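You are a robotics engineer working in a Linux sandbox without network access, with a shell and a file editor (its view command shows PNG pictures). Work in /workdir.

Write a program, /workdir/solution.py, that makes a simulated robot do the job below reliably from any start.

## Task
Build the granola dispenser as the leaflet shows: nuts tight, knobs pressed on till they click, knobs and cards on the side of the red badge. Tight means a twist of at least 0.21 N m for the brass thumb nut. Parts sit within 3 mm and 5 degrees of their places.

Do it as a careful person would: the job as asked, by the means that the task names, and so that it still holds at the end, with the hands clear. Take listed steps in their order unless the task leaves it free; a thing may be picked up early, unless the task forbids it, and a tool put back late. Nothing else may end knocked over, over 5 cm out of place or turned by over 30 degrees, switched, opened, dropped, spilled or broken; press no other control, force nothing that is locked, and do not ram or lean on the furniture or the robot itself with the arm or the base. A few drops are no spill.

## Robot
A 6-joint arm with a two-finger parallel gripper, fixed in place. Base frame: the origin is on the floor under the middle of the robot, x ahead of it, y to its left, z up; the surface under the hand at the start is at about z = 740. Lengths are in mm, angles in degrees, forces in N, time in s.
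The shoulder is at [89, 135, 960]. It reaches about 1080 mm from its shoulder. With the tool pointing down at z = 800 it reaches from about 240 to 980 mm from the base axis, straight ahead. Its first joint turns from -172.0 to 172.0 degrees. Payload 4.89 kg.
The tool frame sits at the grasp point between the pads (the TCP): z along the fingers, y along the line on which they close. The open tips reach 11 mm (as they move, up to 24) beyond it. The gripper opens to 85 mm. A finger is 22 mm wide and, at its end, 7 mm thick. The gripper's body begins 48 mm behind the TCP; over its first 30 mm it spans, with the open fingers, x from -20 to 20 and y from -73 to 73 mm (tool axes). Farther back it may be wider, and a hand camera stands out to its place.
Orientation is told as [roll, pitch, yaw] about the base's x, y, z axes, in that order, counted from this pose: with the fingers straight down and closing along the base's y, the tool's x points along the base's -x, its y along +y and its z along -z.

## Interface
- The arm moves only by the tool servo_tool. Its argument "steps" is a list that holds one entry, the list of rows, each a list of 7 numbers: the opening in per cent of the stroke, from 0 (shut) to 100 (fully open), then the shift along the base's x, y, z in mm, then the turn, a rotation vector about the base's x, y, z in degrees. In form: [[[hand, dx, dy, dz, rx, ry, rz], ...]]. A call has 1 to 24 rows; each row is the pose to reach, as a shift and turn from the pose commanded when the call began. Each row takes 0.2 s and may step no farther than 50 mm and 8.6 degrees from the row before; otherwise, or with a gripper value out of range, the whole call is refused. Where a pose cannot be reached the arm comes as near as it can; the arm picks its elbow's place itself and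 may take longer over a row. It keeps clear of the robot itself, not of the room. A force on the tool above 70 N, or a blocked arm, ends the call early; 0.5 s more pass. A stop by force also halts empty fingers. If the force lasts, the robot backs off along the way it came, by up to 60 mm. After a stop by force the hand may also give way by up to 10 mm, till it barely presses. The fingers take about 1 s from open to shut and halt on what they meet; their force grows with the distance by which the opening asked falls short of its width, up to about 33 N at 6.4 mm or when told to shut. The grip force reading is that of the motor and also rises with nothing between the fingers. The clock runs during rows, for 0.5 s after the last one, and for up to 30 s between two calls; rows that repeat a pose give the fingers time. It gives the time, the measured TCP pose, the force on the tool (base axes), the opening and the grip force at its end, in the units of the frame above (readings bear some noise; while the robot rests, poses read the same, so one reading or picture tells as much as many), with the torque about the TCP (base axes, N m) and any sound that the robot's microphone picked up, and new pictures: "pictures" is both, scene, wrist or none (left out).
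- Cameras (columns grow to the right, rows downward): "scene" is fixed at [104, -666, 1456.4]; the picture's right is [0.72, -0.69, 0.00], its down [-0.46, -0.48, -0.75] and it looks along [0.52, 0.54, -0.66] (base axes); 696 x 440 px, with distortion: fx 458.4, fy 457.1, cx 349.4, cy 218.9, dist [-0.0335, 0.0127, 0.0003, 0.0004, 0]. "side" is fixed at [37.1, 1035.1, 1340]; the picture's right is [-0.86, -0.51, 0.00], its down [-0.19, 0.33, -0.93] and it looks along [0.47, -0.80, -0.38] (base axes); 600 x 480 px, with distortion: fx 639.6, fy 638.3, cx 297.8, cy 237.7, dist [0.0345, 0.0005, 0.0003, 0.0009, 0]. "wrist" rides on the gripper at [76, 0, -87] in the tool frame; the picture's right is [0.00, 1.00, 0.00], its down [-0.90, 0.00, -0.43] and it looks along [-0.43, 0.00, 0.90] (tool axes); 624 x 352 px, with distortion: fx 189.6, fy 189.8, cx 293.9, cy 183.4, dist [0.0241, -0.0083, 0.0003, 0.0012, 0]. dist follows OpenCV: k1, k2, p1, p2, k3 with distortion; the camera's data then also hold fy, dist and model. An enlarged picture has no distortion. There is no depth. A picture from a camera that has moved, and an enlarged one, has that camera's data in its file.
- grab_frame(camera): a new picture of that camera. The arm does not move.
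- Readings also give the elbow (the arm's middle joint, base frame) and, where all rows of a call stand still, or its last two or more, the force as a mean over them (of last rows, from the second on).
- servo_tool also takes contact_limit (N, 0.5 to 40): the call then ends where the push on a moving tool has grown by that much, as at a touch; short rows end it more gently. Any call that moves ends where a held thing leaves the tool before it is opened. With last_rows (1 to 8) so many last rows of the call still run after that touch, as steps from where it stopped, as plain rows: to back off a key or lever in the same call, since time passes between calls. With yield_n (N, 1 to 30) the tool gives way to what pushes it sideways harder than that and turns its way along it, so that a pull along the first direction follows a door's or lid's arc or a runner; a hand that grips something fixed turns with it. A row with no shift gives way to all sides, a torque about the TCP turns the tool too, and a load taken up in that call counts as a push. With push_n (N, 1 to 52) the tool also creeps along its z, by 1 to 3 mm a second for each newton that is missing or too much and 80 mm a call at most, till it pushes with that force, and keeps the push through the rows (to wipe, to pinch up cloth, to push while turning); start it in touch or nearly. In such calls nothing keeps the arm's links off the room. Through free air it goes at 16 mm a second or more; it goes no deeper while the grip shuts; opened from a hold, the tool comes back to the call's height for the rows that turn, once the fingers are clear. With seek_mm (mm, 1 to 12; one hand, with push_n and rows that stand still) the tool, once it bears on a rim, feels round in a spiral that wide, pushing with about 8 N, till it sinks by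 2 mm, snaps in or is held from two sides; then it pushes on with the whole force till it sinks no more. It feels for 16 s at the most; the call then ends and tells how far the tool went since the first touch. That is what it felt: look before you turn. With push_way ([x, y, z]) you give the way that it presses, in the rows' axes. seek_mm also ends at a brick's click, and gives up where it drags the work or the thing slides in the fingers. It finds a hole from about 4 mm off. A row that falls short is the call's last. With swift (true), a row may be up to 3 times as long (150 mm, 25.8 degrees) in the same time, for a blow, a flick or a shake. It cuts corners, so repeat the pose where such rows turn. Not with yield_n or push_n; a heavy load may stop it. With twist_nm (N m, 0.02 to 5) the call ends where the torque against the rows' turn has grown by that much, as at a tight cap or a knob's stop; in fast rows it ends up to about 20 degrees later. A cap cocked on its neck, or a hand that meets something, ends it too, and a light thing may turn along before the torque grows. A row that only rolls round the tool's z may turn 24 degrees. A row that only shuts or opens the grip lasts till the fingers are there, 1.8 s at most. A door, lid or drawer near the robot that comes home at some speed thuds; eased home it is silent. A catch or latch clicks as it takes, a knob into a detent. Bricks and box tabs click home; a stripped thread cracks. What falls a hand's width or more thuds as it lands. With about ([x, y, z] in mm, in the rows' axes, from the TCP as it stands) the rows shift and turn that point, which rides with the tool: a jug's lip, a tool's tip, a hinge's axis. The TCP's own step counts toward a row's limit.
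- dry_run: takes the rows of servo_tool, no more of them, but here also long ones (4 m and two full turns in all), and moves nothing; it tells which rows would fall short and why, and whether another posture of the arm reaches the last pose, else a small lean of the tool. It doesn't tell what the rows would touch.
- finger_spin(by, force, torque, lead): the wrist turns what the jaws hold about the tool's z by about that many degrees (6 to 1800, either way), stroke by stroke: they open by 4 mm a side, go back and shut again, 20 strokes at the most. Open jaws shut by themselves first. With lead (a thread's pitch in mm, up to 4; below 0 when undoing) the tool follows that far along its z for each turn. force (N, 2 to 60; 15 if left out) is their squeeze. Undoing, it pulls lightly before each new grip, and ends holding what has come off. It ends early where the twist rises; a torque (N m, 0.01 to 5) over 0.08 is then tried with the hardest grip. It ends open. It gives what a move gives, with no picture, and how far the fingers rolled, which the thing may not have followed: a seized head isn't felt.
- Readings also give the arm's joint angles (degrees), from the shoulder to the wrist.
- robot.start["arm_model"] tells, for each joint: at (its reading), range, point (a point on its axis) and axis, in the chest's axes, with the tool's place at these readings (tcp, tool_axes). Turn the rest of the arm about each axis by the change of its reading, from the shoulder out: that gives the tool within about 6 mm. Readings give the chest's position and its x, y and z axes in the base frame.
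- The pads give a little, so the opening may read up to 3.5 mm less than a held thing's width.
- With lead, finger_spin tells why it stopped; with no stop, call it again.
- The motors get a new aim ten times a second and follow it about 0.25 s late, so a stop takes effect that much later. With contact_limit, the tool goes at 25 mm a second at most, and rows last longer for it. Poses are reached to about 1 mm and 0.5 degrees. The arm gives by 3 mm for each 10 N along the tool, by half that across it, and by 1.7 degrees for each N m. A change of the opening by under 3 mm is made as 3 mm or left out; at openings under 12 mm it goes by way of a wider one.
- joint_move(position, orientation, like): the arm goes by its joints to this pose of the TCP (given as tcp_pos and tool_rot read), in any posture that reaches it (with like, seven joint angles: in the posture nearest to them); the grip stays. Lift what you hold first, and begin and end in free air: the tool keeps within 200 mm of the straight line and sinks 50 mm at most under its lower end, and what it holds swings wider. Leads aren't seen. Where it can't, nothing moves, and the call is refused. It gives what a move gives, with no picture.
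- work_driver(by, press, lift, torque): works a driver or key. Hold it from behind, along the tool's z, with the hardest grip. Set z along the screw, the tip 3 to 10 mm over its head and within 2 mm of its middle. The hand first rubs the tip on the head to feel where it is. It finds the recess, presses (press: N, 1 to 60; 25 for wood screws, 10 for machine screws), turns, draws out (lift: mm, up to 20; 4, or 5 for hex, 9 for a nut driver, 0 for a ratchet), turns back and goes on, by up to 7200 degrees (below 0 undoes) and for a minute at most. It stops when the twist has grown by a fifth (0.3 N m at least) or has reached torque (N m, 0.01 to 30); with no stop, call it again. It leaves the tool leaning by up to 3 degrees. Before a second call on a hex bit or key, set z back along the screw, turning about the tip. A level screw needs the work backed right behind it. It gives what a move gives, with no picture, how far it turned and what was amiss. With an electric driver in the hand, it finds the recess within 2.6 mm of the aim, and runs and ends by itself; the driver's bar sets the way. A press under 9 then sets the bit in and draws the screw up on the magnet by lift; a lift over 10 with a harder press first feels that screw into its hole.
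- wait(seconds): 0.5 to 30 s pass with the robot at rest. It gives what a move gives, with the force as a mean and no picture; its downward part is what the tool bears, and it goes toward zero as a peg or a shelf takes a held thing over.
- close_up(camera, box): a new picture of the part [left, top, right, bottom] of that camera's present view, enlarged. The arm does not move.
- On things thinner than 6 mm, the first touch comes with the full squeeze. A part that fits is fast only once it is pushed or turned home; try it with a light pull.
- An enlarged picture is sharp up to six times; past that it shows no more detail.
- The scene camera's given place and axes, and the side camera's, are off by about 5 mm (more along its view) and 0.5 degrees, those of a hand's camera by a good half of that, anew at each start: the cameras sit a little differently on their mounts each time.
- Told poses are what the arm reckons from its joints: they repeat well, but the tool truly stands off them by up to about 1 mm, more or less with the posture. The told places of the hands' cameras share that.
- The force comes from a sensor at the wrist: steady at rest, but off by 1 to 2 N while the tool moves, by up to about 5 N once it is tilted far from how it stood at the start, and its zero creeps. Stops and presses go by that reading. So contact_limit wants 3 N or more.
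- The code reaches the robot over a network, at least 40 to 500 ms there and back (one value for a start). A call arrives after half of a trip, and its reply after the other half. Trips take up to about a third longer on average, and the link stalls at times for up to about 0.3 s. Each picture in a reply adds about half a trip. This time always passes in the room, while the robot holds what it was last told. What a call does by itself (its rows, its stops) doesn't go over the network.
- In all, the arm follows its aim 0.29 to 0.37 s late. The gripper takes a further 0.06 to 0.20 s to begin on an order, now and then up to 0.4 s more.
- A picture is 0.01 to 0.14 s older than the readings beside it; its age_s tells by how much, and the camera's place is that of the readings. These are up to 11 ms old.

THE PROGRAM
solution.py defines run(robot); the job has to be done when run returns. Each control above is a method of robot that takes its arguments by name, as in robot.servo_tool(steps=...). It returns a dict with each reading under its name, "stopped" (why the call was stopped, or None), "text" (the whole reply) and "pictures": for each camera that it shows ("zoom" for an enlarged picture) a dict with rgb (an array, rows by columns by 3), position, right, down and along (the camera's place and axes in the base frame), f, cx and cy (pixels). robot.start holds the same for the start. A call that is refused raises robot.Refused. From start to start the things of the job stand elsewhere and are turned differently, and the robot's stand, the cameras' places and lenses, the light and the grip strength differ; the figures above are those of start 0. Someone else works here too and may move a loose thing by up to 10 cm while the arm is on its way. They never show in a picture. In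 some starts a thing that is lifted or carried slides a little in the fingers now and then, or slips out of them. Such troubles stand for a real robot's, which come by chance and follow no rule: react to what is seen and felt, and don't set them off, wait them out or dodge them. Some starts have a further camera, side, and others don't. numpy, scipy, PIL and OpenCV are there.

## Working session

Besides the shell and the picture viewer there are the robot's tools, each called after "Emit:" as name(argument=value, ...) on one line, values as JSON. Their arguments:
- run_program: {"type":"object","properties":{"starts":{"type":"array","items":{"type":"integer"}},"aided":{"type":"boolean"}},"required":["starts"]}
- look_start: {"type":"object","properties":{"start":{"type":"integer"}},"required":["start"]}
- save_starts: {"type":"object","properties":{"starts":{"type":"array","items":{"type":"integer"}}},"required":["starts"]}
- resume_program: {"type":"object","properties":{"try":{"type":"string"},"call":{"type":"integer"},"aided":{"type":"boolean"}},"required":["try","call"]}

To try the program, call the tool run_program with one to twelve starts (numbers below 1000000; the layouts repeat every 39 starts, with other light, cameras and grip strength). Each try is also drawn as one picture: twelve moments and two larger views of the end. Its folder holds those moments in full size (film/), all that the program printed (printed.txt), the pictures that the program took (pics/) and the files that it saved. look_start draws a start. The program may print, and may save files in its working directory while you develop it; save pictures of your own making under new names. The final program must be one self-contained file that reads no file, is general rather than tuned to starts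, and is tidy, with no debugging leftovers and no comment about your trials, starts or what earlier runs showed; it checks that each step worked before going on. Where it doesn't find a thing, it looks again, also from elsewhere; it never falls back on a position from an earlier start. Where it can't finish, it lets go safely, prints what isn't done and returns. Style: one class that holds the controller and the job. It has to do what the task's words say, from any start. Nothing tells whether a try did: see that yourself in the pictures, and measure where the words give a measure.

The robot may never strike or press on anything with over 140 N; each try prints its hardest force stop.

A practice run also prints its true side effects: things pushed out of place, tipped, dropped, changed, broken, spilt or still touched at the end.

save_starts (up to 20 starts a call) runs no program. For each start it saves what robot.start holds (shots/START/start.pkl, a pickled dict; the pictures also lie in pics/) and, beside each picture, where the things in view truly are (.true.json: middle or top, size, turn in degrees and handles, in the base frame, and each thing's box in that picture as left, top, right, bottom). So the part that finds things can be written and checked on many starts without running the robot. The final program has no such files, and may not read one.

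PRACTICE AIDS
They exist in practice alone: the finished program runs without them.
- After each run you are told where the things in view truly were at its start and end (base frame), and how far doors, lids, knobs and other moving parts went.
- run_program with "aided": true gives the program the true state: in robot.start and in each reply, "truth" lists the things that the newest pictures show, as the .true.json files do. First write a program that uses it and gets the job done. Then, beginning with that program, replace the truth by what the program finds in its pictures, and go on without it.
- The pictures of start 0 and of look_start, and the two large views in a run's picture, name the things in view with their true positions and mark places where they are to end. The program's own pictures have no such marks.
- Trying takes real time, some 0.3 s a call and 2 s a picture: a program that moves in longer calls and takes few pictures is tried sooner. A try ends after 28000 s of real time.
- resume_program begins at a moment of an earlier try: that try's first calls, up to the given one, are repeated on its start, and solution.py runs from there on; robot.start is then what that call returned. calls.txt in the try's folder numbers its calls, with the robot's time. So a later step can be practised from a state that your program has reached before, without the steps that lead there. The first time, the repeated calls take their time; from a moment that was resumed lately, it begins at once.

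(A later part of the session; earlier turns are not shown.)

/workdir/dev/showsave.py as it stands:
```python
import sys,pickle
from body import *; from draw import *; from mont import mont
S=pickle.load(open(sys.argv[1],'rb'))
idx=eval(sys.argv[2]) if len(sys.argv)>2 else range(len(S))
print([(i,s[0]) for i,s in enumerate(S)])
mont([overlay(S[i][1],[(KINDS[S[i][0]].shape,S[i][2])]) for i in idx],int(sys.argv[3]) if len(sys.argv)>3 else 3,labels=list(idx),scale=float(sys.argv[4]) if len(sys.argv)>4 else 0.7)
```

Emit:
run_program(starts=[0])

```text
start 0: the program ran to its end; ended at 548 s after 215 calls; force stops 0; side effects: gd knob0 is still touched; picture: runs/011_start0/film.png
truly, at the start (base frame, mm): crumb catcher middle [520.0, -50.0, 748.0], turned -90.0 degrees; wooden bridge middle [608.0, -49.0, 745.0], turned -91.0 degrees; dispenser chute middle [696.0, 134.0, 758.0], turned -77.0 degrees; wheel housing middle [660.0, 225.0, 770.0], turned -88.0 degrees; hopper seal middle [686.0, 373.0, 747.0], turned 106.0 degrees; clear hopper middle [804.0, 166.0, 792.0], turned -88.0 degrees; hopper lid middle [818.0, 301.0, 754.0], turned -91.0 degrees; paddle wheel middle [546.0, 141.0, 759.0], turned -79.0 degrees; orange granola card middle [601.0, -365.0, 771.0], turned -87.0 degrees; dispenser chute middle [666.0, -236.0, 758.0], turned -126.0 degrees; wheel housing middle [936.0, -423.0, 770.0], turned -177.0 degrees; hopper seal middle [532.0, -344.0, 747.0], turned 78.0 degrees; clear hopper middle [798.0, -277.0, 792.0], turned -58.0 degrees; hopper lid middle [745.0, -430.0, 754.0], turned -98.0 degrees; paddle wheel middle [537.0, -230.0, 759.0], turned -98.0 degrees; teal muesli card middle [645.0, -363.0, 771.0], turned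 -87.0 degrees
truly, at the end (base frame, mm): crumb catcher middle [746.0, -48.0, 759.0], turned -90.0 degrees; wooden bridge middle [746.0, -49.0, 843.0], turned -90.0 degrees; dispenser chute middle [746.0, 4.0, 845.0], turned -180.0 degrees; wheel housing middle [748.0, 4.0, 886.0], turned -90.0 degrees; hopper seal middle [686.0, 373.0, 747.0], turned 106.0 degrees; clear hopper middle [804.0, 166.0, 792.0], turned -88.0 degrees; hopper lid middle [818.0, 301.0, 754.0], turned -91.0 degrees; paddle wheel middle [739.0, 4.0, 889.0], turned -90.0 degrees; orange granola card middle [601.0, -365.0, 771.0], turned -87.0 degrees; dispenser chute middle [745.0, -101.0, 844.0], turned 90.0 degrees; wheel housing middle [746.0, -102.0, 885.0], turned 90.0 degrees; hopper seal middle [532.0, -344.0, 747.0], turned 78.0 degrees; clear hopper middle [798.0, -277.0, 792.0], turned -58.0 degrees; hopper lid middle [745.0, -430.0, 754.0], turned -98.0 degrees; paddle wheel middle [736.0, -101.0, 888.0], turned -91.0 degrees; teal muesli card middle [645.0, -363.0, 771.0], turned -87.0 degrees
.    -0.   -97.79] 0.76
   at [ 502.3 -224.   774.4] rv[-0.06  0.51 -8.  ] F [ 0.  -0.4  0.2] w 30.4 0.1 None []
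   shut [ 502.3 -224.   774.4] rv[-0.06  0.51 -8.1 ] F [ 0.  -0.6  0.3] w 15.9 33.1 None []
   lifted [ 502.6 -224.1  824.5] rv[-0.06  0.61 -8.  ] F [-0.5 -0.5 -0.8] w 15.9 32.2 None []
  inhand [-1.33  1.14  1.58] rv[ 0.   -1.26 -0.  ] 0.7
   near [ 700.6 -101.3  956.7] rv[-0.4  0.5  0.2] F [-0.3 -0.3 -0.1] w 15.9 32.4 None []
   touch [ 700.4 -101.   903.4] rv[-0.4  0.3  0.1] F [ 0.1 -0.4  0.7] w 15.9 32.7 stopped in row 24: the force on the tool changed by as much as was asked; the commanded pose now lies on the row's line, as far along as the tool got []
   short by [-0.12  0.02 -0.1 ]
  placed off by [-1.58 -0.85  3.71] rv[0.   0.   1.27] 0.46
knob seen [543.95 230.2  740.  ] rv[0. 0. 0.] 0.89
   at [552.2 232.2 765.8] rv[-5.81 44.65 14.43] F [ 1.3 -0.8  1.5] w 48.4 0.1 None []
   shut [552.3 232.2 765.9] rv[-5.81 44.65 14.43] F [ 1.1 -0.9  1.5] w 33.5 32.9 None []
   lifted [552.2 232.6 816. ] rv[-5.81 44.65 14.43] F [ 1.3 -0.9  0.9] w 33.5 33.2 None []
  inhand [ 0.15  0.28 -0.04] rv[ 0.   -1.29 -0.  ] 0.75
   near [662.5   3.9 896.3] rv[ -0.03 -45.2    0.3 ] F [-0.9  0.1 -1.8] w 33.5 33.0 None []
   touch [680.    3.9 896.6] rv[ -0.03 -45.2    0.3 ] F [-0.8  0.4 -2.2] w 33.5 32.5 stopped in row 11: the force on the tool changed by as much as was asked; the commanded pose now lies on the row's line, as far along as the tool got ['heard: snap']
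   in by 14.683537352010703  snap
stopped in row 11: the force on the tool changed by as much as was asked; the commanded pose now lies on the row's line, as far along as the tool got
   touch [681.5   3.8 898.9] rv[ -0.25 -44.81   0.92] F [-3.6  0.1 -0.7] w 33.5 32.6 stopped in row 2: the force on the tool changed by as much as was asked; the commanded pose now lies on the row's line, as far along as the tool got []
   in by 16.183068123885903 
stopped in row 2: the force on the tool changed by as much as was asked; the commanded pose now lies on the row's line, as far along as the tool got
   touch [680.9   4.2 898.1] rv[ -0.13 -45.2    0.26] F [-3.5  0.3 -0.6] w 33.5 32.8 stopped in row 2: the force on the tool changed by as much as was asked; the commanded pose now lies on the row's line, as far along as the tool got []
   in by 15.584889437709023 
stopped in row 2: the force on the tool changed by as much as was asked; the commanded pose now lies on the row's line, as far along as the tool got
```

```bash
cd /workdir; grep -E "^plan|inhand|short|placed|touch|^\[" runs/011_start0/printed.txt | cut -c1-100 | sed 's/stopped.*//' | head -52; tail -12 runs/011_start0/calls.txt; cd dev;  python3 showsave.py ../runs/011_start0/save.pkl "[22,23,26,31,32,34]" > /dev/null
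```

```text
plan catcher 0 2.9
  inhand [3.04 0.15 0.33] rv[-0.   -0.05 -0.  ] 0.85
   touch [745.6 -62.2 777.4] rv[  0.    -0.16 -89.6 ] F [-0.3 -4.1  0.7] w 58.0 32.1 
   short by [ 0.17 -0.78  0.11]
  placed off by [-2.55  0.25  0.48] rv[0.   0.   0.06] 0.73
plan bridge 0 3.1
  inhand [ 0.67  0.12 -0.5 ] rv[-0.    0.25  0.  ] 0.79
   touch [745.4 -48.1 856.2] rv[  0.32  -0.47 -89.7 ] F [-0.2  0.2  0.3] w 72.0 32.6 
   short by [0.05 0.23 0.3 ]
  placed off by [-0.87  0.04 -0.01] rv[ 0.    0.   -0.03] 0.7
plan nut 0 0.2
  inhand [-3.83  1.03 -1.22] rv[ 0.   10.96  0.  ] 0.44
   touch [749.   64.5 884.5] rv[-0.  -0.1 -0.2] F [-0.2  0.1  0.3] w 0.0 26.5 None []
   short by [ 0.45 -0.64 -3.51]
[749.0, 64.4, 884.6] 0.0 the jaws are shut, and hold nothing
  placed off by [0.15 2.39 0.72] rv[0. 0. 0.] 0.21
plan nut 0 0.3
  inhand [ 0.29  1.21 -0.02] rv[0.   2.28 0.  ] 0.87
   touch [ 745.6 -165.1  885.2] rv[  0.32   0.02 -30.2 ] F [-0.2 -0.2  0.6] w 27.2 32.9 
   short by [-0.33 -0.3  -2.7 ]
[744.7, -164.5, 882.8] 1050.0 None
[744.7, -164.7, 880.6] 900.0 None
[745.3, -164.7, 880.1] 200.0 the twist at the wrist rose to the torque asked for
  placed off by [-0.61 -1.2   0.79] rv[0. 0. 0.] 0.82
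plan chute -35 26.8
  inhand [-0.54  0.55  0.89] rv[ 0.   0.1 -0. ] 0.72
   touch [745.1   6.  872.6] rv[-27.26 -27.65 -86.41] F [0.1 1.  1.1] w 58.0 32.1 
   short by [ 0.15  0.15 -0.  ]
  placed off by [ 0.04 -0.32  0.65] rv[0.   0.   0.57] 0.81
plan chute 0 7.4
  inhand [-0.32  0.53  0.41] rv[-0.   -0.03 -0.  ] 0.88
   touch [ 745.2 -101.1  870.1] rv[  0.16   0.16 -90.  ] F [ 0.1 -0.3  0.2] w 58.0 32.2 
   short by [-0.27 -0.37  0.21]
  placed off by [0.12 0.38 0.71] rv[0.   0.   0.04] 0.91
plan housing 0 0.4
  inhand [-0.02  0.88  0.6 ] rv[ 0.    0.02 -0.  ] 0.8
   touch [746.    4.3 913.1] rv[0.3 0.1 0.3] F [ 0.5 -0.4  0.9] w 58.0 32.0 
   short by [ 0.29  0.59 -0.54]
  placed off by [-0.94  0.17  0.29] rv[0.   0.   0.31] 0.85
plan housing -25 15.1
  inhand [-0.17  0.26  0.65] rv[ 0.    0.06 -0.  ] 0.81
   touch [ 745.2 -100.2  919.2] rv[-19.68 -19.81 -88.02] F [-0.3  0.9  4.7] w 58.0 32.6 None []
   short by [ 0.09 -0.43 -0.97]
  placed off by [0.23 0.21 0.21] rv[0.  0.  0.4] 0.82
plan wheel 0 8.7
  inhand [-1.51  0.88  1.52] rv[ 0.   -1.87  0.  ] 0.72
   touch [700.5   3.7 903.2] rv[0.4 0.  0.2] F [-0.6 -0.1  0.7] w 15.9 32.6 
   short by [-0.07 -0.5  -0.23]
  placed off by [-1.64 -0.24  2.9 ] rv[0.   0.   1.52] 0.48
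plan wheel 0 9.4
  inhand [-1.33  1.14  1.58] rv[ 0.   -1.26 -0.  ] 0.7
   touch [ 700.4 -101.   903.4] rv[-0.4  0.3  0.1] F [ 0.1 -0.4  0.7] w 15.9 32.7 
204 536.3 s servo_tool
205 536.4 s close_up
206 538.1 s servo_tool
207 539.2 s servo_tool
208 540.4 s servo_tool
209 541.6 s servo_tool
210 544.4 s servo_tool
211 544.5 s close_up
212 546.0 s servo_tool
213 546.1 s close_up
214 547.6 s servo_tool
215 547.7 s close_up
```

View /tmp/a.png

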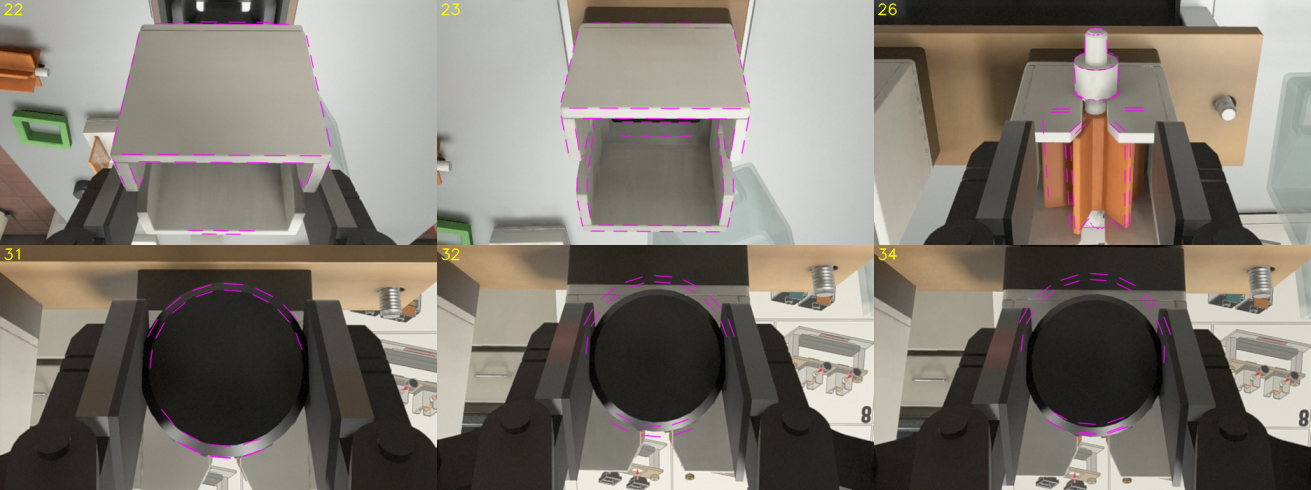

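View /workdir/runs/011_start0/film.png

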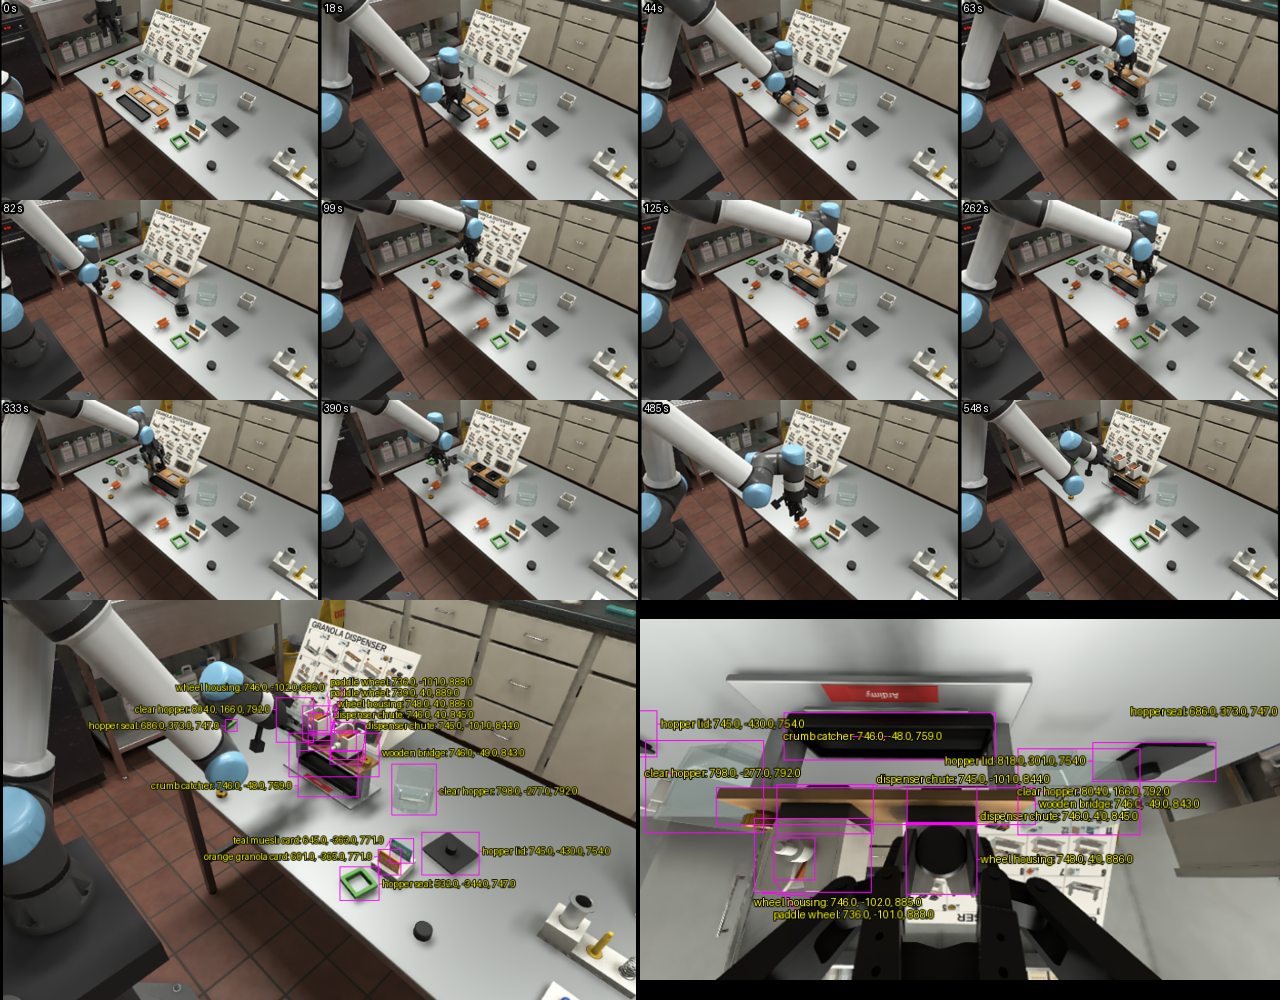

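```bash
cd /workdir/dev; wc -l *.py; cat geo.py
```

```text
  131 body.py
    8 build.py
   19 calib0.py
  169 ctl.py
   34 dims.py
   15 draw.py
  295 geo.py
   57 models.py
   12 mont.py
   99 parts.py
   33 plan.py
   23 rect.py
    6 showsave.py
   83 t1.py
   14 tri.py
    9 truth.py
 1007 total
import itertools
from types import SimpleNamespace as Record

import cv2
import numpy as np
from scipy.spatial.transform import Rotation

X, Y, Z = np.eye(3)


# ---------------------------------------------------------------- poses (4 x 4, mm and degrees)

def pose(x=0.0, y=0.0, z=0.0, yaw=0.0):
    T = turn(Z * yaw)
    T[:3, 3] = x, y, z
    return T


def turn(rotvec, about=(0.0, 0.0, 0.0)):
    T = np.eye(4)
    T[:3, :3] = Rotation.from_rotvec(np.radians(rotvec)).as_matrix()
    T[:3, 3] = about - T[:3, :3] @ about
    return T


def shift(vector):
    T = np.eye(4)
    T[:3, 3] = vector
    return T


def inverse(T):
    out = np.eye(4)
    out[:3, :3] = T[:3, :3].T
    out[:3, 3] = -T[:3, :3].T @ T[:3, 3]
    return out


def apply(T, points):
    return np.asarray(points, float) @ T[:3, :3].T + T[:3, 3]


def rotvec_of(T):
    return np.degrees(Rotation.from_matrix(T[:3, :3]).as_rotvec())


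def yaw_of(T):
    return np.degrees(np.arctan2(T[1, 0], T[0, 0]))


def wrap(angle, period=360.0):
    return (angle + period / 2) % period - period / 2


def unit(v):
    return v / np.maximum(np.linalg.norm(v, axis=-1, keepdims=True), 1e-9)


def twisted(T, twist):
    """T moved by a small shift (mm) and turn (degrees) along its own axes."""
    return T @ shift(twist[:3]) @ turn(twist[3:])


# ---------------------------------------------------------------- shapes: edges, faces and rods

def shape(edges=(), faces=(), rods=()):
    """Edges show in pictures, faces hide them, and rods (end, end, radius) show by their outline."""
    return Record(edges=np.reshape(edges, (-1, 2, 3)).astype(float),
                  faces=np.reshape(faces, (-1, 4, 3)).astype(float), rods=list(rods))


def join(*shapes):
    return shape(np.concatenate([s.edges for s in shapes]), np.concatenate([s.faces for s in shapes]),
                 [rod for s in shapes for rod in s.rods])


def placed(s, T):
    return shape(apply(T, s.edges), apply(T, s.faces), [(apply(T, a), apply(T, b), r) for a, b, r in s.rods])


def both(s):
    """A shape and its mirror image in x."""
    return join(s, placed(s, np.diag([-1.0, 1, 1, 1])))


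def lofted(rings, marked, trim=0.0):
    rings = np.array(rings, float)
    after = np.roll(rings, -1, axis=1)
    inward = unit(after - rings) * trim
    edges = np.stack([rings + inward, after - inward], 2)[list(marked)]
    return shape(edges, np.stack([rings[:-1], after[:-1], after[1:], rings[1:]], 2))


def square(profile, marked=(), longer=0.0, trim=3.0):
    """A profile of (half width, height) swept round a rectangle; the marked corners give edges."""
    return lofted([[(sx * (r + longer), sy * r, z) for sx, sy in ((1, 1), (-1, 1), (-1, -1), (1, -1))]
                   for r, z in profile], marked, trim)


def lathe(profile, marked=(), outlined=(), sides=20):
    """A profile of (radius, height) swept round z; outlined names its straight stretches."""
    a = np.arange(sides) * 2 * np.pi / sides
    grow = 1 + (np.pi / sides) ** 2 / 3
    s = lofted([np.stack([r * grow * np.cos(a), r * grow * np.sin(a), z + 0 * a], 1) for r, z in profile], marked)
    s.faces[..., :2] *= 0.98
    s.rods = [(Z * profile[i][1], Z * profile[i + 1][1], profile[i][0]) for i in outlined]
    return s


def block(xs, ys, zs, marked=(), trim=1.0):
    """A box; marked may hold 0 for the edges of its foot and 1 for those of its top."""
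    rings = [[(xs[0], ys[0], z), (xs[1], ys[0], z), (xs[1], ys[1], z), (xs[0], ys[1], z)] for z in zs]
    return join(lofted(rings, marked, trim), shape(faces=rings))


def lines(*edges):
    return shape(edges)


def hidden(points, eye, faces):
    """Which points have a face between them and the eye."""
    if not len(faces) or not len(points):
        return np.zeros(len(points), bool)
    rays = eye - points
    length = np.linalg.norm(rays, axis=1, keepdims=True)
    rays = rays / length
    normal = unit(np.cross(faces[:, 2] - faces[:, 0], faces[:, 3] - faces[:, 1]))
    slope = rays @ normal.T
    depth = ((faces[:, 0] * normal).sum(1) - points @ normal.T) / np.where(abs(slope) < 1e-6, 1e-6, slope)
    hit = (depth > 0.5) & (depth < length) & (abs(slope) > 1e-3)
    for i in range(4):
        inward = np.cross(normal, faces[:, (i + 1) % 4] - faces[:, i])
        hit &= points @ inward.T + depth * (rays @ inward.T) >= (faces[:, i] * inward).sum(1) - 1e-6
    return hit.any(1)


def visible_pieces(s, eye, blockers=None, length=10.0):
    """The shape's edges and outlines, cut into short pieces, that the eye (in its frame) can see."""
    edges = list(s.edges)
    for a, b, r in s.rods:
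        axis = unit(b - a)
        toward = eye - a - axis * ((eye - a) @ axis)
        near = r / max(np.linalg.norm(toward), 1.01 * r)
        for side in (-1, 1):
            out = r * (unit(toward) * near + side * np.cross(axis, unit(toward)) * np.sqrt(1 - near ** 2))
            edges.append(np.array([a + out + axis * 0.7, b + out - axis * 0.7]))
    pieces = []
    for a, b in edges:
        cuts = np.linspace(a, b, max(1, round(np.linalg.norm(b - a) / length)) + 1)
        pieces.append(np.stack([cuts[:-1], cuts[1:]], 1))
    pieces = np.concatenate(pieces)
    faces = s.faces if blockers is None else np.concatenate([s.faces, blockers])
    probes = pieces[:, :1] + (pieces[:, 1:] - pieces[:, :1]) * np.array([0.15, 0.85])[:, None]
    return pieces[~hidden(probes.reshape(-1, 3), eye, faces).reshape(-1, 2).any(1)]


# ---------------------------------------------------------------- pictures

def view_of(picture, correction=np.eye(4)):
    """A picture with its camera's pose and a tone-evened copy for finding edges."""
    told = np.eye(4)
    u, _, vt = np.linalg.svd(np.stack([picture['right'], picture['down'], picture['along']], 1))
    told[:3, :3], told[:3, 3] = u @ vt, picture['position']
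    tone = cv2.GaussianBlur(16 * np.sqrt(picture['rgb'].astype(np.float32) + 6), (0, 0), 0.7)
    return Record(rgb=picture['rgb'], tone=tone, told=told, T=told @ correction, size=picture['rgb'].shape[1::-1],
                  f=np.array([picture['f'], picture.get('fy', picture['f'])]),
                  c=np.array([picture['cx'], picture['cy']]), dist=picture.get('dist'), blockers=np.zeros((0, 4, 3)))


def project(view, points):
    """Pixels of points; those behind the camera or far off its axis get pixels outside the picture."""
    local = apply(inverse(view.T), points)
    xy = local[..., :2] / np.maximum(local[..., 2:], 1e-3)
    if view.dist is not None:
        k1, k2, p1, p2 = view.dist[:4]
        x, y = xy[..., 0], xy[..., 1]
        r2 = np.minimum(x * x + y * y, 4.5)
        k = 1 + k1 * r2 + k2 * r2 * r2
        xy = np.stack([x * k + 2 * p1 * np.clip(x * y, -3, 3) + p2 * (r2 + 2 * np.minimum(x * x, 4.5)),
                       y * k + 2 * p2 * np.clip(x * y, -3, 3) + p1 * (r2 + 2 * np.minimum(y * y, 4.5))], -1)
    return np.clip(xy * view.f + view.c, -1e4, 1e4)


def inside(view, pixels, border=2):
    return ((pixels >= border) & (pixels <= np.array(view.size) - 1 - border)).all(-1)


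def sample(image, pixels):
    grid = np.asarray(pixels, np.float32).reshape(len(pixels), -1, 2)
    found = cv2.remap(image, grid, None, cv2.INTER_LINEAR, borderMode=cv2.BORDER_REPLICATE)
    return found.reshape(pixels.shape[:-1] + image.shape[2:])


# ---------------------------------------------------------------- fitting a shape to pictures

def edge_evidence(s, T, view, reach, length=10.0):
    """For each visible piece of edge: where the picture shows edges across it, within reach (mm)."""
    back = inverse(T)
    pieces = apply(T, visible_pieces(s, apply(back, view.T[:3, 3]), apply(back, view.blockers), length))
    ends = project(view, pieces)
    span = np.linalg.norm(ends[:, 1] - ends[:, 0], axis=1)
    keep = inside(view, ends).all(1) & (span > 1.5)
    pieces, ends, span = pieces[keep], ends[keep], span[keep]
    if not len(pieces):
        return None
    middle = pieces.mean(1)
    across = unit(ends[:, 1] - ends[:, 0]) @ np.array([[0, 1], [-1, 0]])
    here = project(view, middle)
    gain = np.stack([((project(view, middle + 0.1 * e) - here) * across).sum(1) / 0.1 for e in (X, Y, Z)], 1)
    scale = np.linalg.norm(gain, axis=1)
    half = int(np.ceil(reach * np.median(scale) / 0.5)) + 4
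    steps = np.arange(-half, half + 1) * 0.5
    count = int(np.clip(np.median(span) / 1.5, 4, 14))
    along = ends[:, :1] + (ends[:, 1:] - ends[:, :1]) * ((np.arange(count) + 0.5) / count)[:, None]
    profile = sample(view.tone, along[:, :, None] + across[:, None, None] * steps[:, None]).mean(1)
    change = profile[:, 2:] - profile[:, :-2]
    grey = change.mean(2, keepdims=True)
    slope = np.sqrt(grey[..., 0] ** 2 + 3 * ((change - grey) ** 2).mean(2))
    before, at, after = slope[:, :-2], slope[:, 1:-1], slope[:, 2:]
    peak = np.where((at >= before) & (at > after), at, 0)
    place = steps[2:-2] + 0.25 * (before - after) / np.minimum(before - 2 * at + after, -1e-6)
    best = np.argsort(-peak, axis=1)[:, :int(4 + reach)]
    peak, place = np.take_along_axis(peak, best, 1), np.take_along_axis(place, best, 1)
    floor = 0.8 + 3 * np.percentile(slope, 25)
    strength = peak ** 2 / (peak ** 2 + floor ** 2 + 0.04 * peak[:, :1] ** 2)
    return Record(points=middle, normal=gain / scale[:, None], offset=np.where(peak > 0, place, 0) / scale[:, None],
                  strength=strength, weight=np.minimum(np.linalg.norm(pieces[:, 1] - pieces[:, 0], axis=1) / 8, 1) ** 0.5,
                  pixel=1 / scale)


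def twist_rates(evidence, T):
    """How far each piece moves across itself for each mm and degree of a twist of the frame T."""
    normal = evidence.normal @ T[:3, :3]
    return np.hstack([normal, np.radians(np.cross(apply(inverse(T), evidence.points), normal))])


def stacked(found):
    width = max(e.offset.shape[1] for e in found)
    wide = {key: np.vstack([np.pad(getattr(e, key), ((0, 0), (0, width - e.offset.shape[1]))) for e in found])
            for key in ('offset', 'strength')}
    return Record(**wide, **{key: np.concatenate([getattr(e, key) for e in found])
                             for key in ('points', 'normal', 'weight', 'pixel')})


def agreement(evidence, moved, blur):
    """How well each piece, moved across itself so far, lies on an edge, and that edge's offset."""
    width = np.hypot(blur, 0.6 * evidence.pixel)[:, None]
    match = evidence.strength * np.exp(-0.5 * ((evidence.offset - moved[..., None]) / width) ** 2)
    best = match.argmax(-1)
    return match.max(-1), evidence.offset[np.arange(len(width)), best]


def settle(evidence, rates, start, spread, blurs):
    """Weighted least squares on the nearest edges; spread is the expected size of each unknown."""
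    x = np.array(start, float)
    for blur in blurs:
        for _ in range(4):
            match, offset = agreement(evidence, rates @ x, blur)
            w = match * evidence.weight / (0.3 ** 2 + evidence.pixel ** 2)
            x = np.linalg.solve((rates.T * w) @ rates + np.diag(1 / np.square(spread)), (rates.T * w) @ offset)
    return x, np.average(agreement(evidence, rates @ x, 0.35)[0], weights=evidence.weight)


FLAT = (0, 1, 5)


def fit(s, T, views, reach=3.0, free=FLAT, swing=3.0):
    """The pose near T (within about reach mm and swing degrees, in the free ways) that suits the views best.

    Returns the pose and the share of the visible edges that the pictures bear out."""
    free, score = list(free), 0.0
    radius = np.linalg.norm(s.edges[..., :2], axis=-1).max()
    while True:
        limits = np.array([reach] * 3 + [swing] * 3)[free]
        scope = reach + (np.radians(swing) * radius * 0.7 if max(free) > 2 else 0)
        found = [e for e in (edge_evidence(s, T, v, 1.2 * scope + 0.5) for v in views) if e]
        if sum(len(e.points) for e in found) < 4:
            return T, 0.0
        evidence = stacked(found)
        rates = twist_rates(evidence, T)[:, free]
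        last = reach <= 1.0
        blur = max(0.4, scope / 5)
        if last or len(free) > 4:
            x, score = settle(evidence, rates, 0 * limits, limits * 3, (blur * 1.5, blur, 0.3 if last else blur / 2))
        else:
            grid = np.array(list(itertools.product(np.linspace(-1, 1, 7 if len(free) < 4 else 5), repeat=len(free)))) * limits
            totals = agreement(evidence, grid @ rates.T, blur)[0] @ evidence.weight
            x, score = max((settle(evidence, rates, grid[i], limits * 3, (blur, blur / 2, 0.3))
                            for i in np.argsort(-totals)[:6]), key=lambda result: result[1])
        twist = np.zeros(6)
        twist[free] = x
        T = twisted(T, twist)
        if last:
            return T, score
        reach, swing = (1.0, min(swing, np.degrees(1 / radius))) if reach <= 4 else (reach / 3, swing / 2.5)
```

```bash
cd /workdir/dev; cat parts.py body.py
```

```text
from geo import *


# ---------------------------------------------------------------- the kit
# A part's frame has its origin in the middle of its foot, z up and -y toward the badge's side.

PLATE_TOP, POST_TOP, STUD_TOP, STUD_X, BAY_X = 10.0, 98.0, 118.0, 115.0, 52.2
AXLE_HEIGHT, SPINDLE_END = 19.2, 54.2


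def stand_shape():
    post = join(block((105.3, 124.7), (-14.2, 14.2), (PLATE_TOP, 97.6), (1,), 2),
                lines(*[[(x, y, 14), (x, y, 95)] for x in (105.3, 124.7) for y in (-14.4, 14.4)]),
                placed(lathe([(3.8, POST_TOP), (3.8, 117), (2.9, STUD_TOP), (0, STUD_TOP)], (2,), (0,), 8), pose(STUD_X)))
    rails = [block((-81, 81), (y * 31.4, y * 34.6), (PLATE_TOP, 12), (1,), 2) for y in (-1, 1)]
    badge = block((-50, 50), (-57.6, -40.6), (PLATE_TOP, 10.2), (1,))
    return join(block((-129, 129), (-59.4, 59.4), (0, 9.6), (1,), 4), both(post), badge, *rails)


def bridge_shape():
    window = placed(square([(24, 0), (24, 10)], (0, 1), trim=1), pose(BAY_X))
    hole = placed(lathe([(4.8, 0), (4.8, 10)], (1,), sides=10), pose(STUD_X))
    return join(square([(36, 0), (36, 10)], (1,), 92, 1), both(join(window, hole)))


def housing_shape():
    out, inn, top, slot = 28.7, 25.0, 61.0, 4.45
    walls, edges = [block((inn, out), (-out, out), (7.1, top))], [[(r, 1 - r, top), (r, r - 1, top)] for r in (out, inn)]
    for y in (-1, 1):
        walls += [block((9, out), (y * inn, y * out), (7.1, top)), block((slot, out), (y * inn, y * out), (7.1, 53.6))]
        edges.append([(out, y * out, 11), (out, y * out, top - 1)])
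        for r in (out, inn):
            edges += [[(9.5, y * r, top), (r - 1, y * r, top)], [(slot, y * r, 29.6), (slot, y * r, 52.6)],
                      [(9, y * r, top), (slot, y * r, 53.6)], [(0, y * r, 28.6), (4, y * r, 28.6)]]
    foot = square([(21, 0), (24.1, 0), (24.1, 7.1), (out, 7.1), (out, 28.6), (inn, 28.6), (inn, 10.5), (21, 10.5), (21, 0)],
                  (0, 1, 3, 7))
    return join(both(join(*walls, lines(*edges))), foot)


def wheel_shape():
    blade = join(block((3, 20.9), (-1.1, 1.1), (-22.2, 22.2)),
                 lines(*[[(20.9, y, -21), (20.9, y, 21)] for y in (-1.1, 1.1)],
                       *[[(8, y, z), (20, y, z)] for y in (-1.1, 1.1) for z in (-22.2, 22.2)]))
    axle = lathe([(0, -33), (4, -33), (4, -22.2), (4, 22.2), (4, 31), (8, 31), (8, 43), (4, 43), (4, SPINDLE_END - 0.8),
                  (3.2, SPINDLE_END), (0, SPINDLE_END)], (1, 5, 6, 9), (1, 3, 5, 7), 12)
    return placed(join(axle, *[placed(blade, pose(yaw=60 * i)) for i in range(6)]), pose(z=AXLE_HEIGHT) @ turn(X * 90))


def hopper_shape():
    glass = square([(16.7, 0), (19.7, 0), (19.7, 13.4), (46, 38.3), (46, 104.1), (42.9, 104.1), (42.9, 38.3)], range(7), trim=5)
    cheek = join(block((28.2, 30.7), (-53.6, -46), (73, 98), (1,), 0.3),
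                 lines([(30.7, -53.6, 74), (30.7, -53.6, 97)], [(28.2, -53.6, 77), (28.2, -53.6, 97)],
                       [(0, -53.6, 73), (30, -53.6, 73)], [(0, -53.6, 76), (27, -53.6, 76)]))
    return join(shape(glass.edges), both(cheek), block((-30.7, 30.7), (-53.6, -46), (73, 76)))


def card_shape():
    return join(block((-26.2, 26.2), (-1.4, 1.4), (0, 52), (0, 1)),
                both(lines(*[[(26.2, y, 2), (26.2, y, 50)] for y in (-1.4, 1.4)])))


def grip(width, low, opening, yaws, x=0.0, y=0.0):
    """A way to hold a part: its width there, the height of the finger tips and the hand's turns over (x, y)."""
    return [Record(width=width, low=low, opening=opening, T=pose(x, y, 0, yaw)) for yaw in yaws]


def kind(form, boxes, period=360, grips=(), depth=0.0):
    """boxes (half x, half y, foot, top, middle x, middle y) enclose the part; it looks the same after
    a turn by period (0: after any); depth is how far it slides into its seat."""
    return Record(shape=form, boxes=[tuple(b) + (0, 0)[len(b) - 4:] for b in boxes], period=period, grips=grips, depth=depth)


FOUR, TWO, ROUND = (0, 90, 180, 270), (0, 180), range(0, 360, 15)
KINDS = {
    'stand': kind(stand_shape(), [(130, 60, 0, 13)] + [(10, 15, 0, STUD_TOP, x, 0) for x in (-STUD_X, STUD_X)]),
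    'catcher': kind(square([(28.9, 2.8), (28.9, 16.9), (25.9, 16.9), (25.9, 4.5), (0, 4.5)], range(4), 73.5, 5),
                    [(102.5, 29, 0, 17)], 180,
                    [g for x in (-15, 0, 15) for g in grip(58, 6.5, 74, TWO, x)], 4),
    'bridge': kind(bridge_shape(), [(128, 36, 0, 10)], 180, grip(72, 1.8, 85, TWO), 20),
    'nut': kind(lathe([(6, 0), (6, 5.7), (13.85, 5.7), (13.85, 17.3), (4.2, 17.3), (4.2, 0)], (2, 3, 4, 5), (2,), 16),
                [(13, 13, 0, 17.5)], 0, grip(28, 6, 42, ROUND)),
    'chute': kind(square([(16.8, 0), (23.7, 11.5), (23.7, 22.4), (29, 22.4), (29, 36.3), (25.9, 36.3), (24.9, 35.1),
                          (24.9, 26.4), (19.9, 26.4), (19.9, 11.5), (15.2, 0)], (0, 1, 3, 4, 5, 6, 7, 8, 10)),
                  [(29, 29, 0, 36.3)], 90, grip(58, 24.5, 72, FOUR), 22.4),
    'housing': kind(housing_shape(), [(28.7, 28.7, 0, 61)], 180, grip(57.4, 42, 72, TWO) + grip(57.4, 38, 72, (90, 270)), 7.1),
    'wheel': kind(wheel_shape(), [(21, 22.5, 0, 38.4), (8, 44, 11, 27.5, 0, -11)], 360,
                  grip(16, 10, 30, (90, 270), y=-45.5), 50),
    'knob': kind(lathe([(17, 0), (17, 18.2), (15, 20.3), (0, 20.3)], (0, 1, 2), (0,), 16),
                 [(16, 16, 0, 20.3)], 0, grip(34.5, 2, 48, ROUND)),
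    'seal': kind(square([(24.2, 0), (24.2, 6.3), (29, 6.3), (29, 15.2), (21.8, 15.2), (20.6, 13.9), (20.6, 0)], (2, 3, 5, 6)),
                 [(29, 29, 0, 15.2)], 90, grip(58, 7.5, 72, FOUR), 6.3),
    'hopper': kind(hopper_shape(), [(46, 46, 25, 104), (24, 24, 0, 25), (31, 4, 73, 98, 0, -50)], 360,
                   grip(3, 80, 26, TWO, y=44.5) + grip(3, 80, 26, (90, 270), -44.5) + grip(3, 80, 26, (90, 270), 44.5), 13.4),
    'card': kind(card_shape(), [(26.5, 1.5, 0, 52)], 360, grip(3, 34, 20, TWO), 29),
    'holder': kind(block((-33.8, 33.8), (-35.6, 35.6), (0, 22), (0, 1)), [(34, 36, 0, 22)], 180),
    'lid': kind(join(square([(42.6, 0), (42.6, 7.1), (45.4, 7.1), (45.4, 10.3), (0, 10.3)], (2, 3), trim=5),
                     lathe([(11.9, 10.3), (11.9, 27.3), (10, 29.5), (0, 29.5)], (0, 1, 2), (0,), 16)),
                [(45.5, 45.5, 0, 10.4), (11, 11, 10, 29.5)], 90, grip(23.8, 12.5, 40, ROUND), 7.1),
}
from parts import *


# ---------------------------------------------------------------- the arm and the hand
# The hand's frame sits at the TCP with z against the fingers, y along their closing and the camera toward -x.

def tip_reach(width):
    """How far the finger tips reach beyond the TCP at this opening."""
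    return min(np.sqrt(57 ** 2 - (width / 2 - 5.6) ** 2) - 32.5, 24.2)


def hand_balls(width):
    """Balls (x, y, z, radius with margin) round the hand; the first 24 are the pads."""
    tip, half = -tip_reach(width), width / 2
    knuckle = 54 + width * 0.11
    pads = [(x, s * (half + y), tip + z, 0.5) for s in (-1, 1) for x in (-11, 0, 11) for y, z in ((0, 0), (7, 0), (12, 8), (0, 14))]
    rest = [(x, s * y, z, r) for s in (-1, 1) for x in (-5, 5) for y, z, r in (
        (half + 7, tip + 18, 8), (half + 7, tip + 30, 9), (half + 17, tip + 46, 13), (half / 2 + 5, tip + 58, 15),
        ((half + 17 + knuckle) / 2, (tip + 108) / 2, 15), (knuckle, 66, 16), (knuckle - 6, 84, 16))]
    rest += [(0, y, 68, 24) for y in (-14, 14)] + [(0, 0, z, 43) for z in (112, 145)]
    rest += [(-80, 0, 98, 25), (-55, 0, 114, 14), (43, 0, 90, 23), (43, 0, 110, 23)]
    return np.array(pads + rest, float)


def hand_faces(width):
    """Faces of the fingers, which hide things from the hand's camera."""
    tip, half = -tip_reach(width), width / 2
    blocks = [block(xs, (s * ys[0], s * ys[1]), zs) for s in (-1, 1) for xs, ys, zs in (
        ((-12, 12), (half - 1, half + 8), (tip - 1, tip + 8)), ((-12, 12), (half - 1, half + 15), (tip + 6, tip + 40)),
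        ((-19, 19), (min(half, 12) - 2, half + 34), (tip + 37, 70)))]
    return join(*blocks, block((-20, 20), (-35, 35), (46, 80))).faces


def arm_of(model, chest):
    """The arm's lengths and limits from the robot's own model of it."""
    point, axis = np.array(model['point']), np.array(model['axis'])
    side = axis[1]
    flat = point - np.outer((point - point[0]) @ side, side)
    return Record(root=point[0] + chest, upper=np.linalg.norm(flat[3] - flat[1]), fore=np.linalg.norm(flat[4] - flat[3]),
                  aside=(point[6] - point[0]) @ side, fore_aside=(point[4] - point[0]) @ side,
                  wrist=(point[5] - point[6]) @ axis[5], hand=(model['tcp'] - point[5]) @ axis[6],
                  limits=np.array(model['range'])[[0, 1, 3, 4, 5, 6]])


def posture(arm, hand):
    """Joint angles and balls round the links for this pose of the hand (elbow up), or None if out of reach."""
    up = hand[:3, 2]
    centre = hand[:3, 3] + arm.hand * up - arm.root
    far = np.hypot(*centre[:2])
    if far < arm.aside + 120:
        return None
    heading = np.arctan2(centre[1], centre[0]) - np.arcsin(arm.aside / far)
    out, side = np.array([np.cos(heading), np.sin(heading), 0]), np.array([-np.sin(heading), np.cos(heading), 0])
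    link = unit(np.cross(side, up))
    wrist = centre - arm.wrist * link - arm.aside * side
    cosine = (wrist @ wrist - arm.upper ** 2 - arm.fore ** 2) / (2 * arm.upper * arm.fore)
    if abs(cosine) > 0.975:
        return None
    bend = np.arccos(cosine)
    lean = np.arctan2(wrist @ out, wrist[2]) - np.arctan2(arm.fore * np.sin(bend), arm.upper + arm.fore * cosine)
    joints = np.degrees([heading, lean, bend, lean + bend + np.arctan2(link[2], link @ out), np.arccos(-side @ up),
                         -np.arctan2(-hand[:3, 1] @ link, hand[:3, 0] @ link)])
    if (joints < arm.limits[:, 0] + 5).any() or (joints > arm.limits[:, 1] - 5).any() or abs(joints[4] - 90) > 62:
        return None
    elbow = arm.upper * (np.sin(lean) * out + np.cos(lean) * Z)
    fore = arm.fore_aside * side
    links = ((arm.aside * side + elbow / 3, arm.aside * side + elbow, 70), (elbow + fore, wrist + fore, 54),
             (wrist + fore - 15 * side, wrist + arm.aside * side, 54), (centre - (arm.wrist + 15) * link, centre, 54),
             (centre + 15 * up, centre - 80 * up, 50))
    balls = [np.c_[np.linspace(a, b, 2 + int(np.linalg.norm(b - a) / 40)) + arm.root, np.full(2 + int(np.linalg.norm(b - a) / 40), r)]
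             for a, b, r in links]
    return Record(joints=joints, balls=np.vstack(balls))


def moved_balls(T, balls):
    return np.c_[apply(T, balls[:, :3]), balls[:, 3]]


def part_balls(name):
    """Points over the faces of the boxes round a part."""
    points = []
    for hx, hy, foot, top, x, y in KINDS[name].boxes:
        axes = [np.linspace(a, b, 2 + int((b - a) / 22)) for a, b in ((x - hx, x + hx), (y - hy, y + hy), (foot, top))]
        points += itertools.product(*axes)
    return np.c_[points, np.zeros(len(points))]


def boxes_of(things):
    """The boxes round these things, as inverse poses and half sizes."""
    found = [(inverse(thing.T @ pose(x, y, (foot + top) / 2)), (hx, hy, (top - foot) / 2))
             for thing in things for hx, hy, foot, top, x, y in KINDS[thing.kind].boxes]
    return np.array([T for T, _ in found]), np.array([half for _, half in found])


def gaps(balls, boxes):
    """Each ball's distance from the nearest box."""
    frames, halves = boxes
    beyond = abs(balls[:, :3] @ frames[:, :3, :3].transpose(0, 2, 1) + frames[:, None, :3, 3]) - halves[:, None]
    return (np.linalg.norm(np.maximum(beyond, 0), axis=2) + np.minimum(beyond.max(2), 0)).min(0) - balls[:, 3]


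def lean_and_yaw(T):
    """The orientation as a turn about the vertical followed by a lean."""
    axis = np.cross(Z, T[:3, 2])
    lean = unit(axis) * np.degrees(np.arctan2(np.linalg.norm(axis), T[2, 2]))
    return lean, yaw_of(turn(-lean) @ T)


def coordinates(T):
    """A pose as six numbers that can be blended: place, lean about x and y, yaw."""
    lean, yaw = lean_and_yaw(T)
    return np.r_[T[:3, 3], lean[:2], yaw]


def pose_at(c):
    return shift(c[:3]) @ turn(np.r_[c[3:5], 0]) @ pose(yaw=c[5])


def eased(a, b, step):
    """Coordinates from a to b, gathering speed and losing it again, at most about step mm apart."""
    size = max(np.linalg.norm(b[:3] - a[:3]) / step, (np.linalg.norm(b[3:5] - a[3:5]) + abs(b[5] - a[5])) / 7)
    count = max(1, int(np.ceil(size + min(2, 1.5 * size))))
    speed = np.minimum(np.minimum(np.arange(count), np.arange(count)[::-1]) + 1, 3)
    return [a + (b - a) * share for share in np.cumsum(speed) / speed.sum()]


def hand_on(way, lean):
    """The hand's pose in a part's frame when it holds it this way, leaning about its closing line."""
    a = np.radians(lean)
    aside = -np.sign(lean) * 11 * np.cos(a) * min(1, abs(lean) / 35)
    return way.T @ pose(aside, 0, way.low + 11 * abs(np.sin(a))) @ turn(Y * lean) @ pose(z=tip_reach(way.width))
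```

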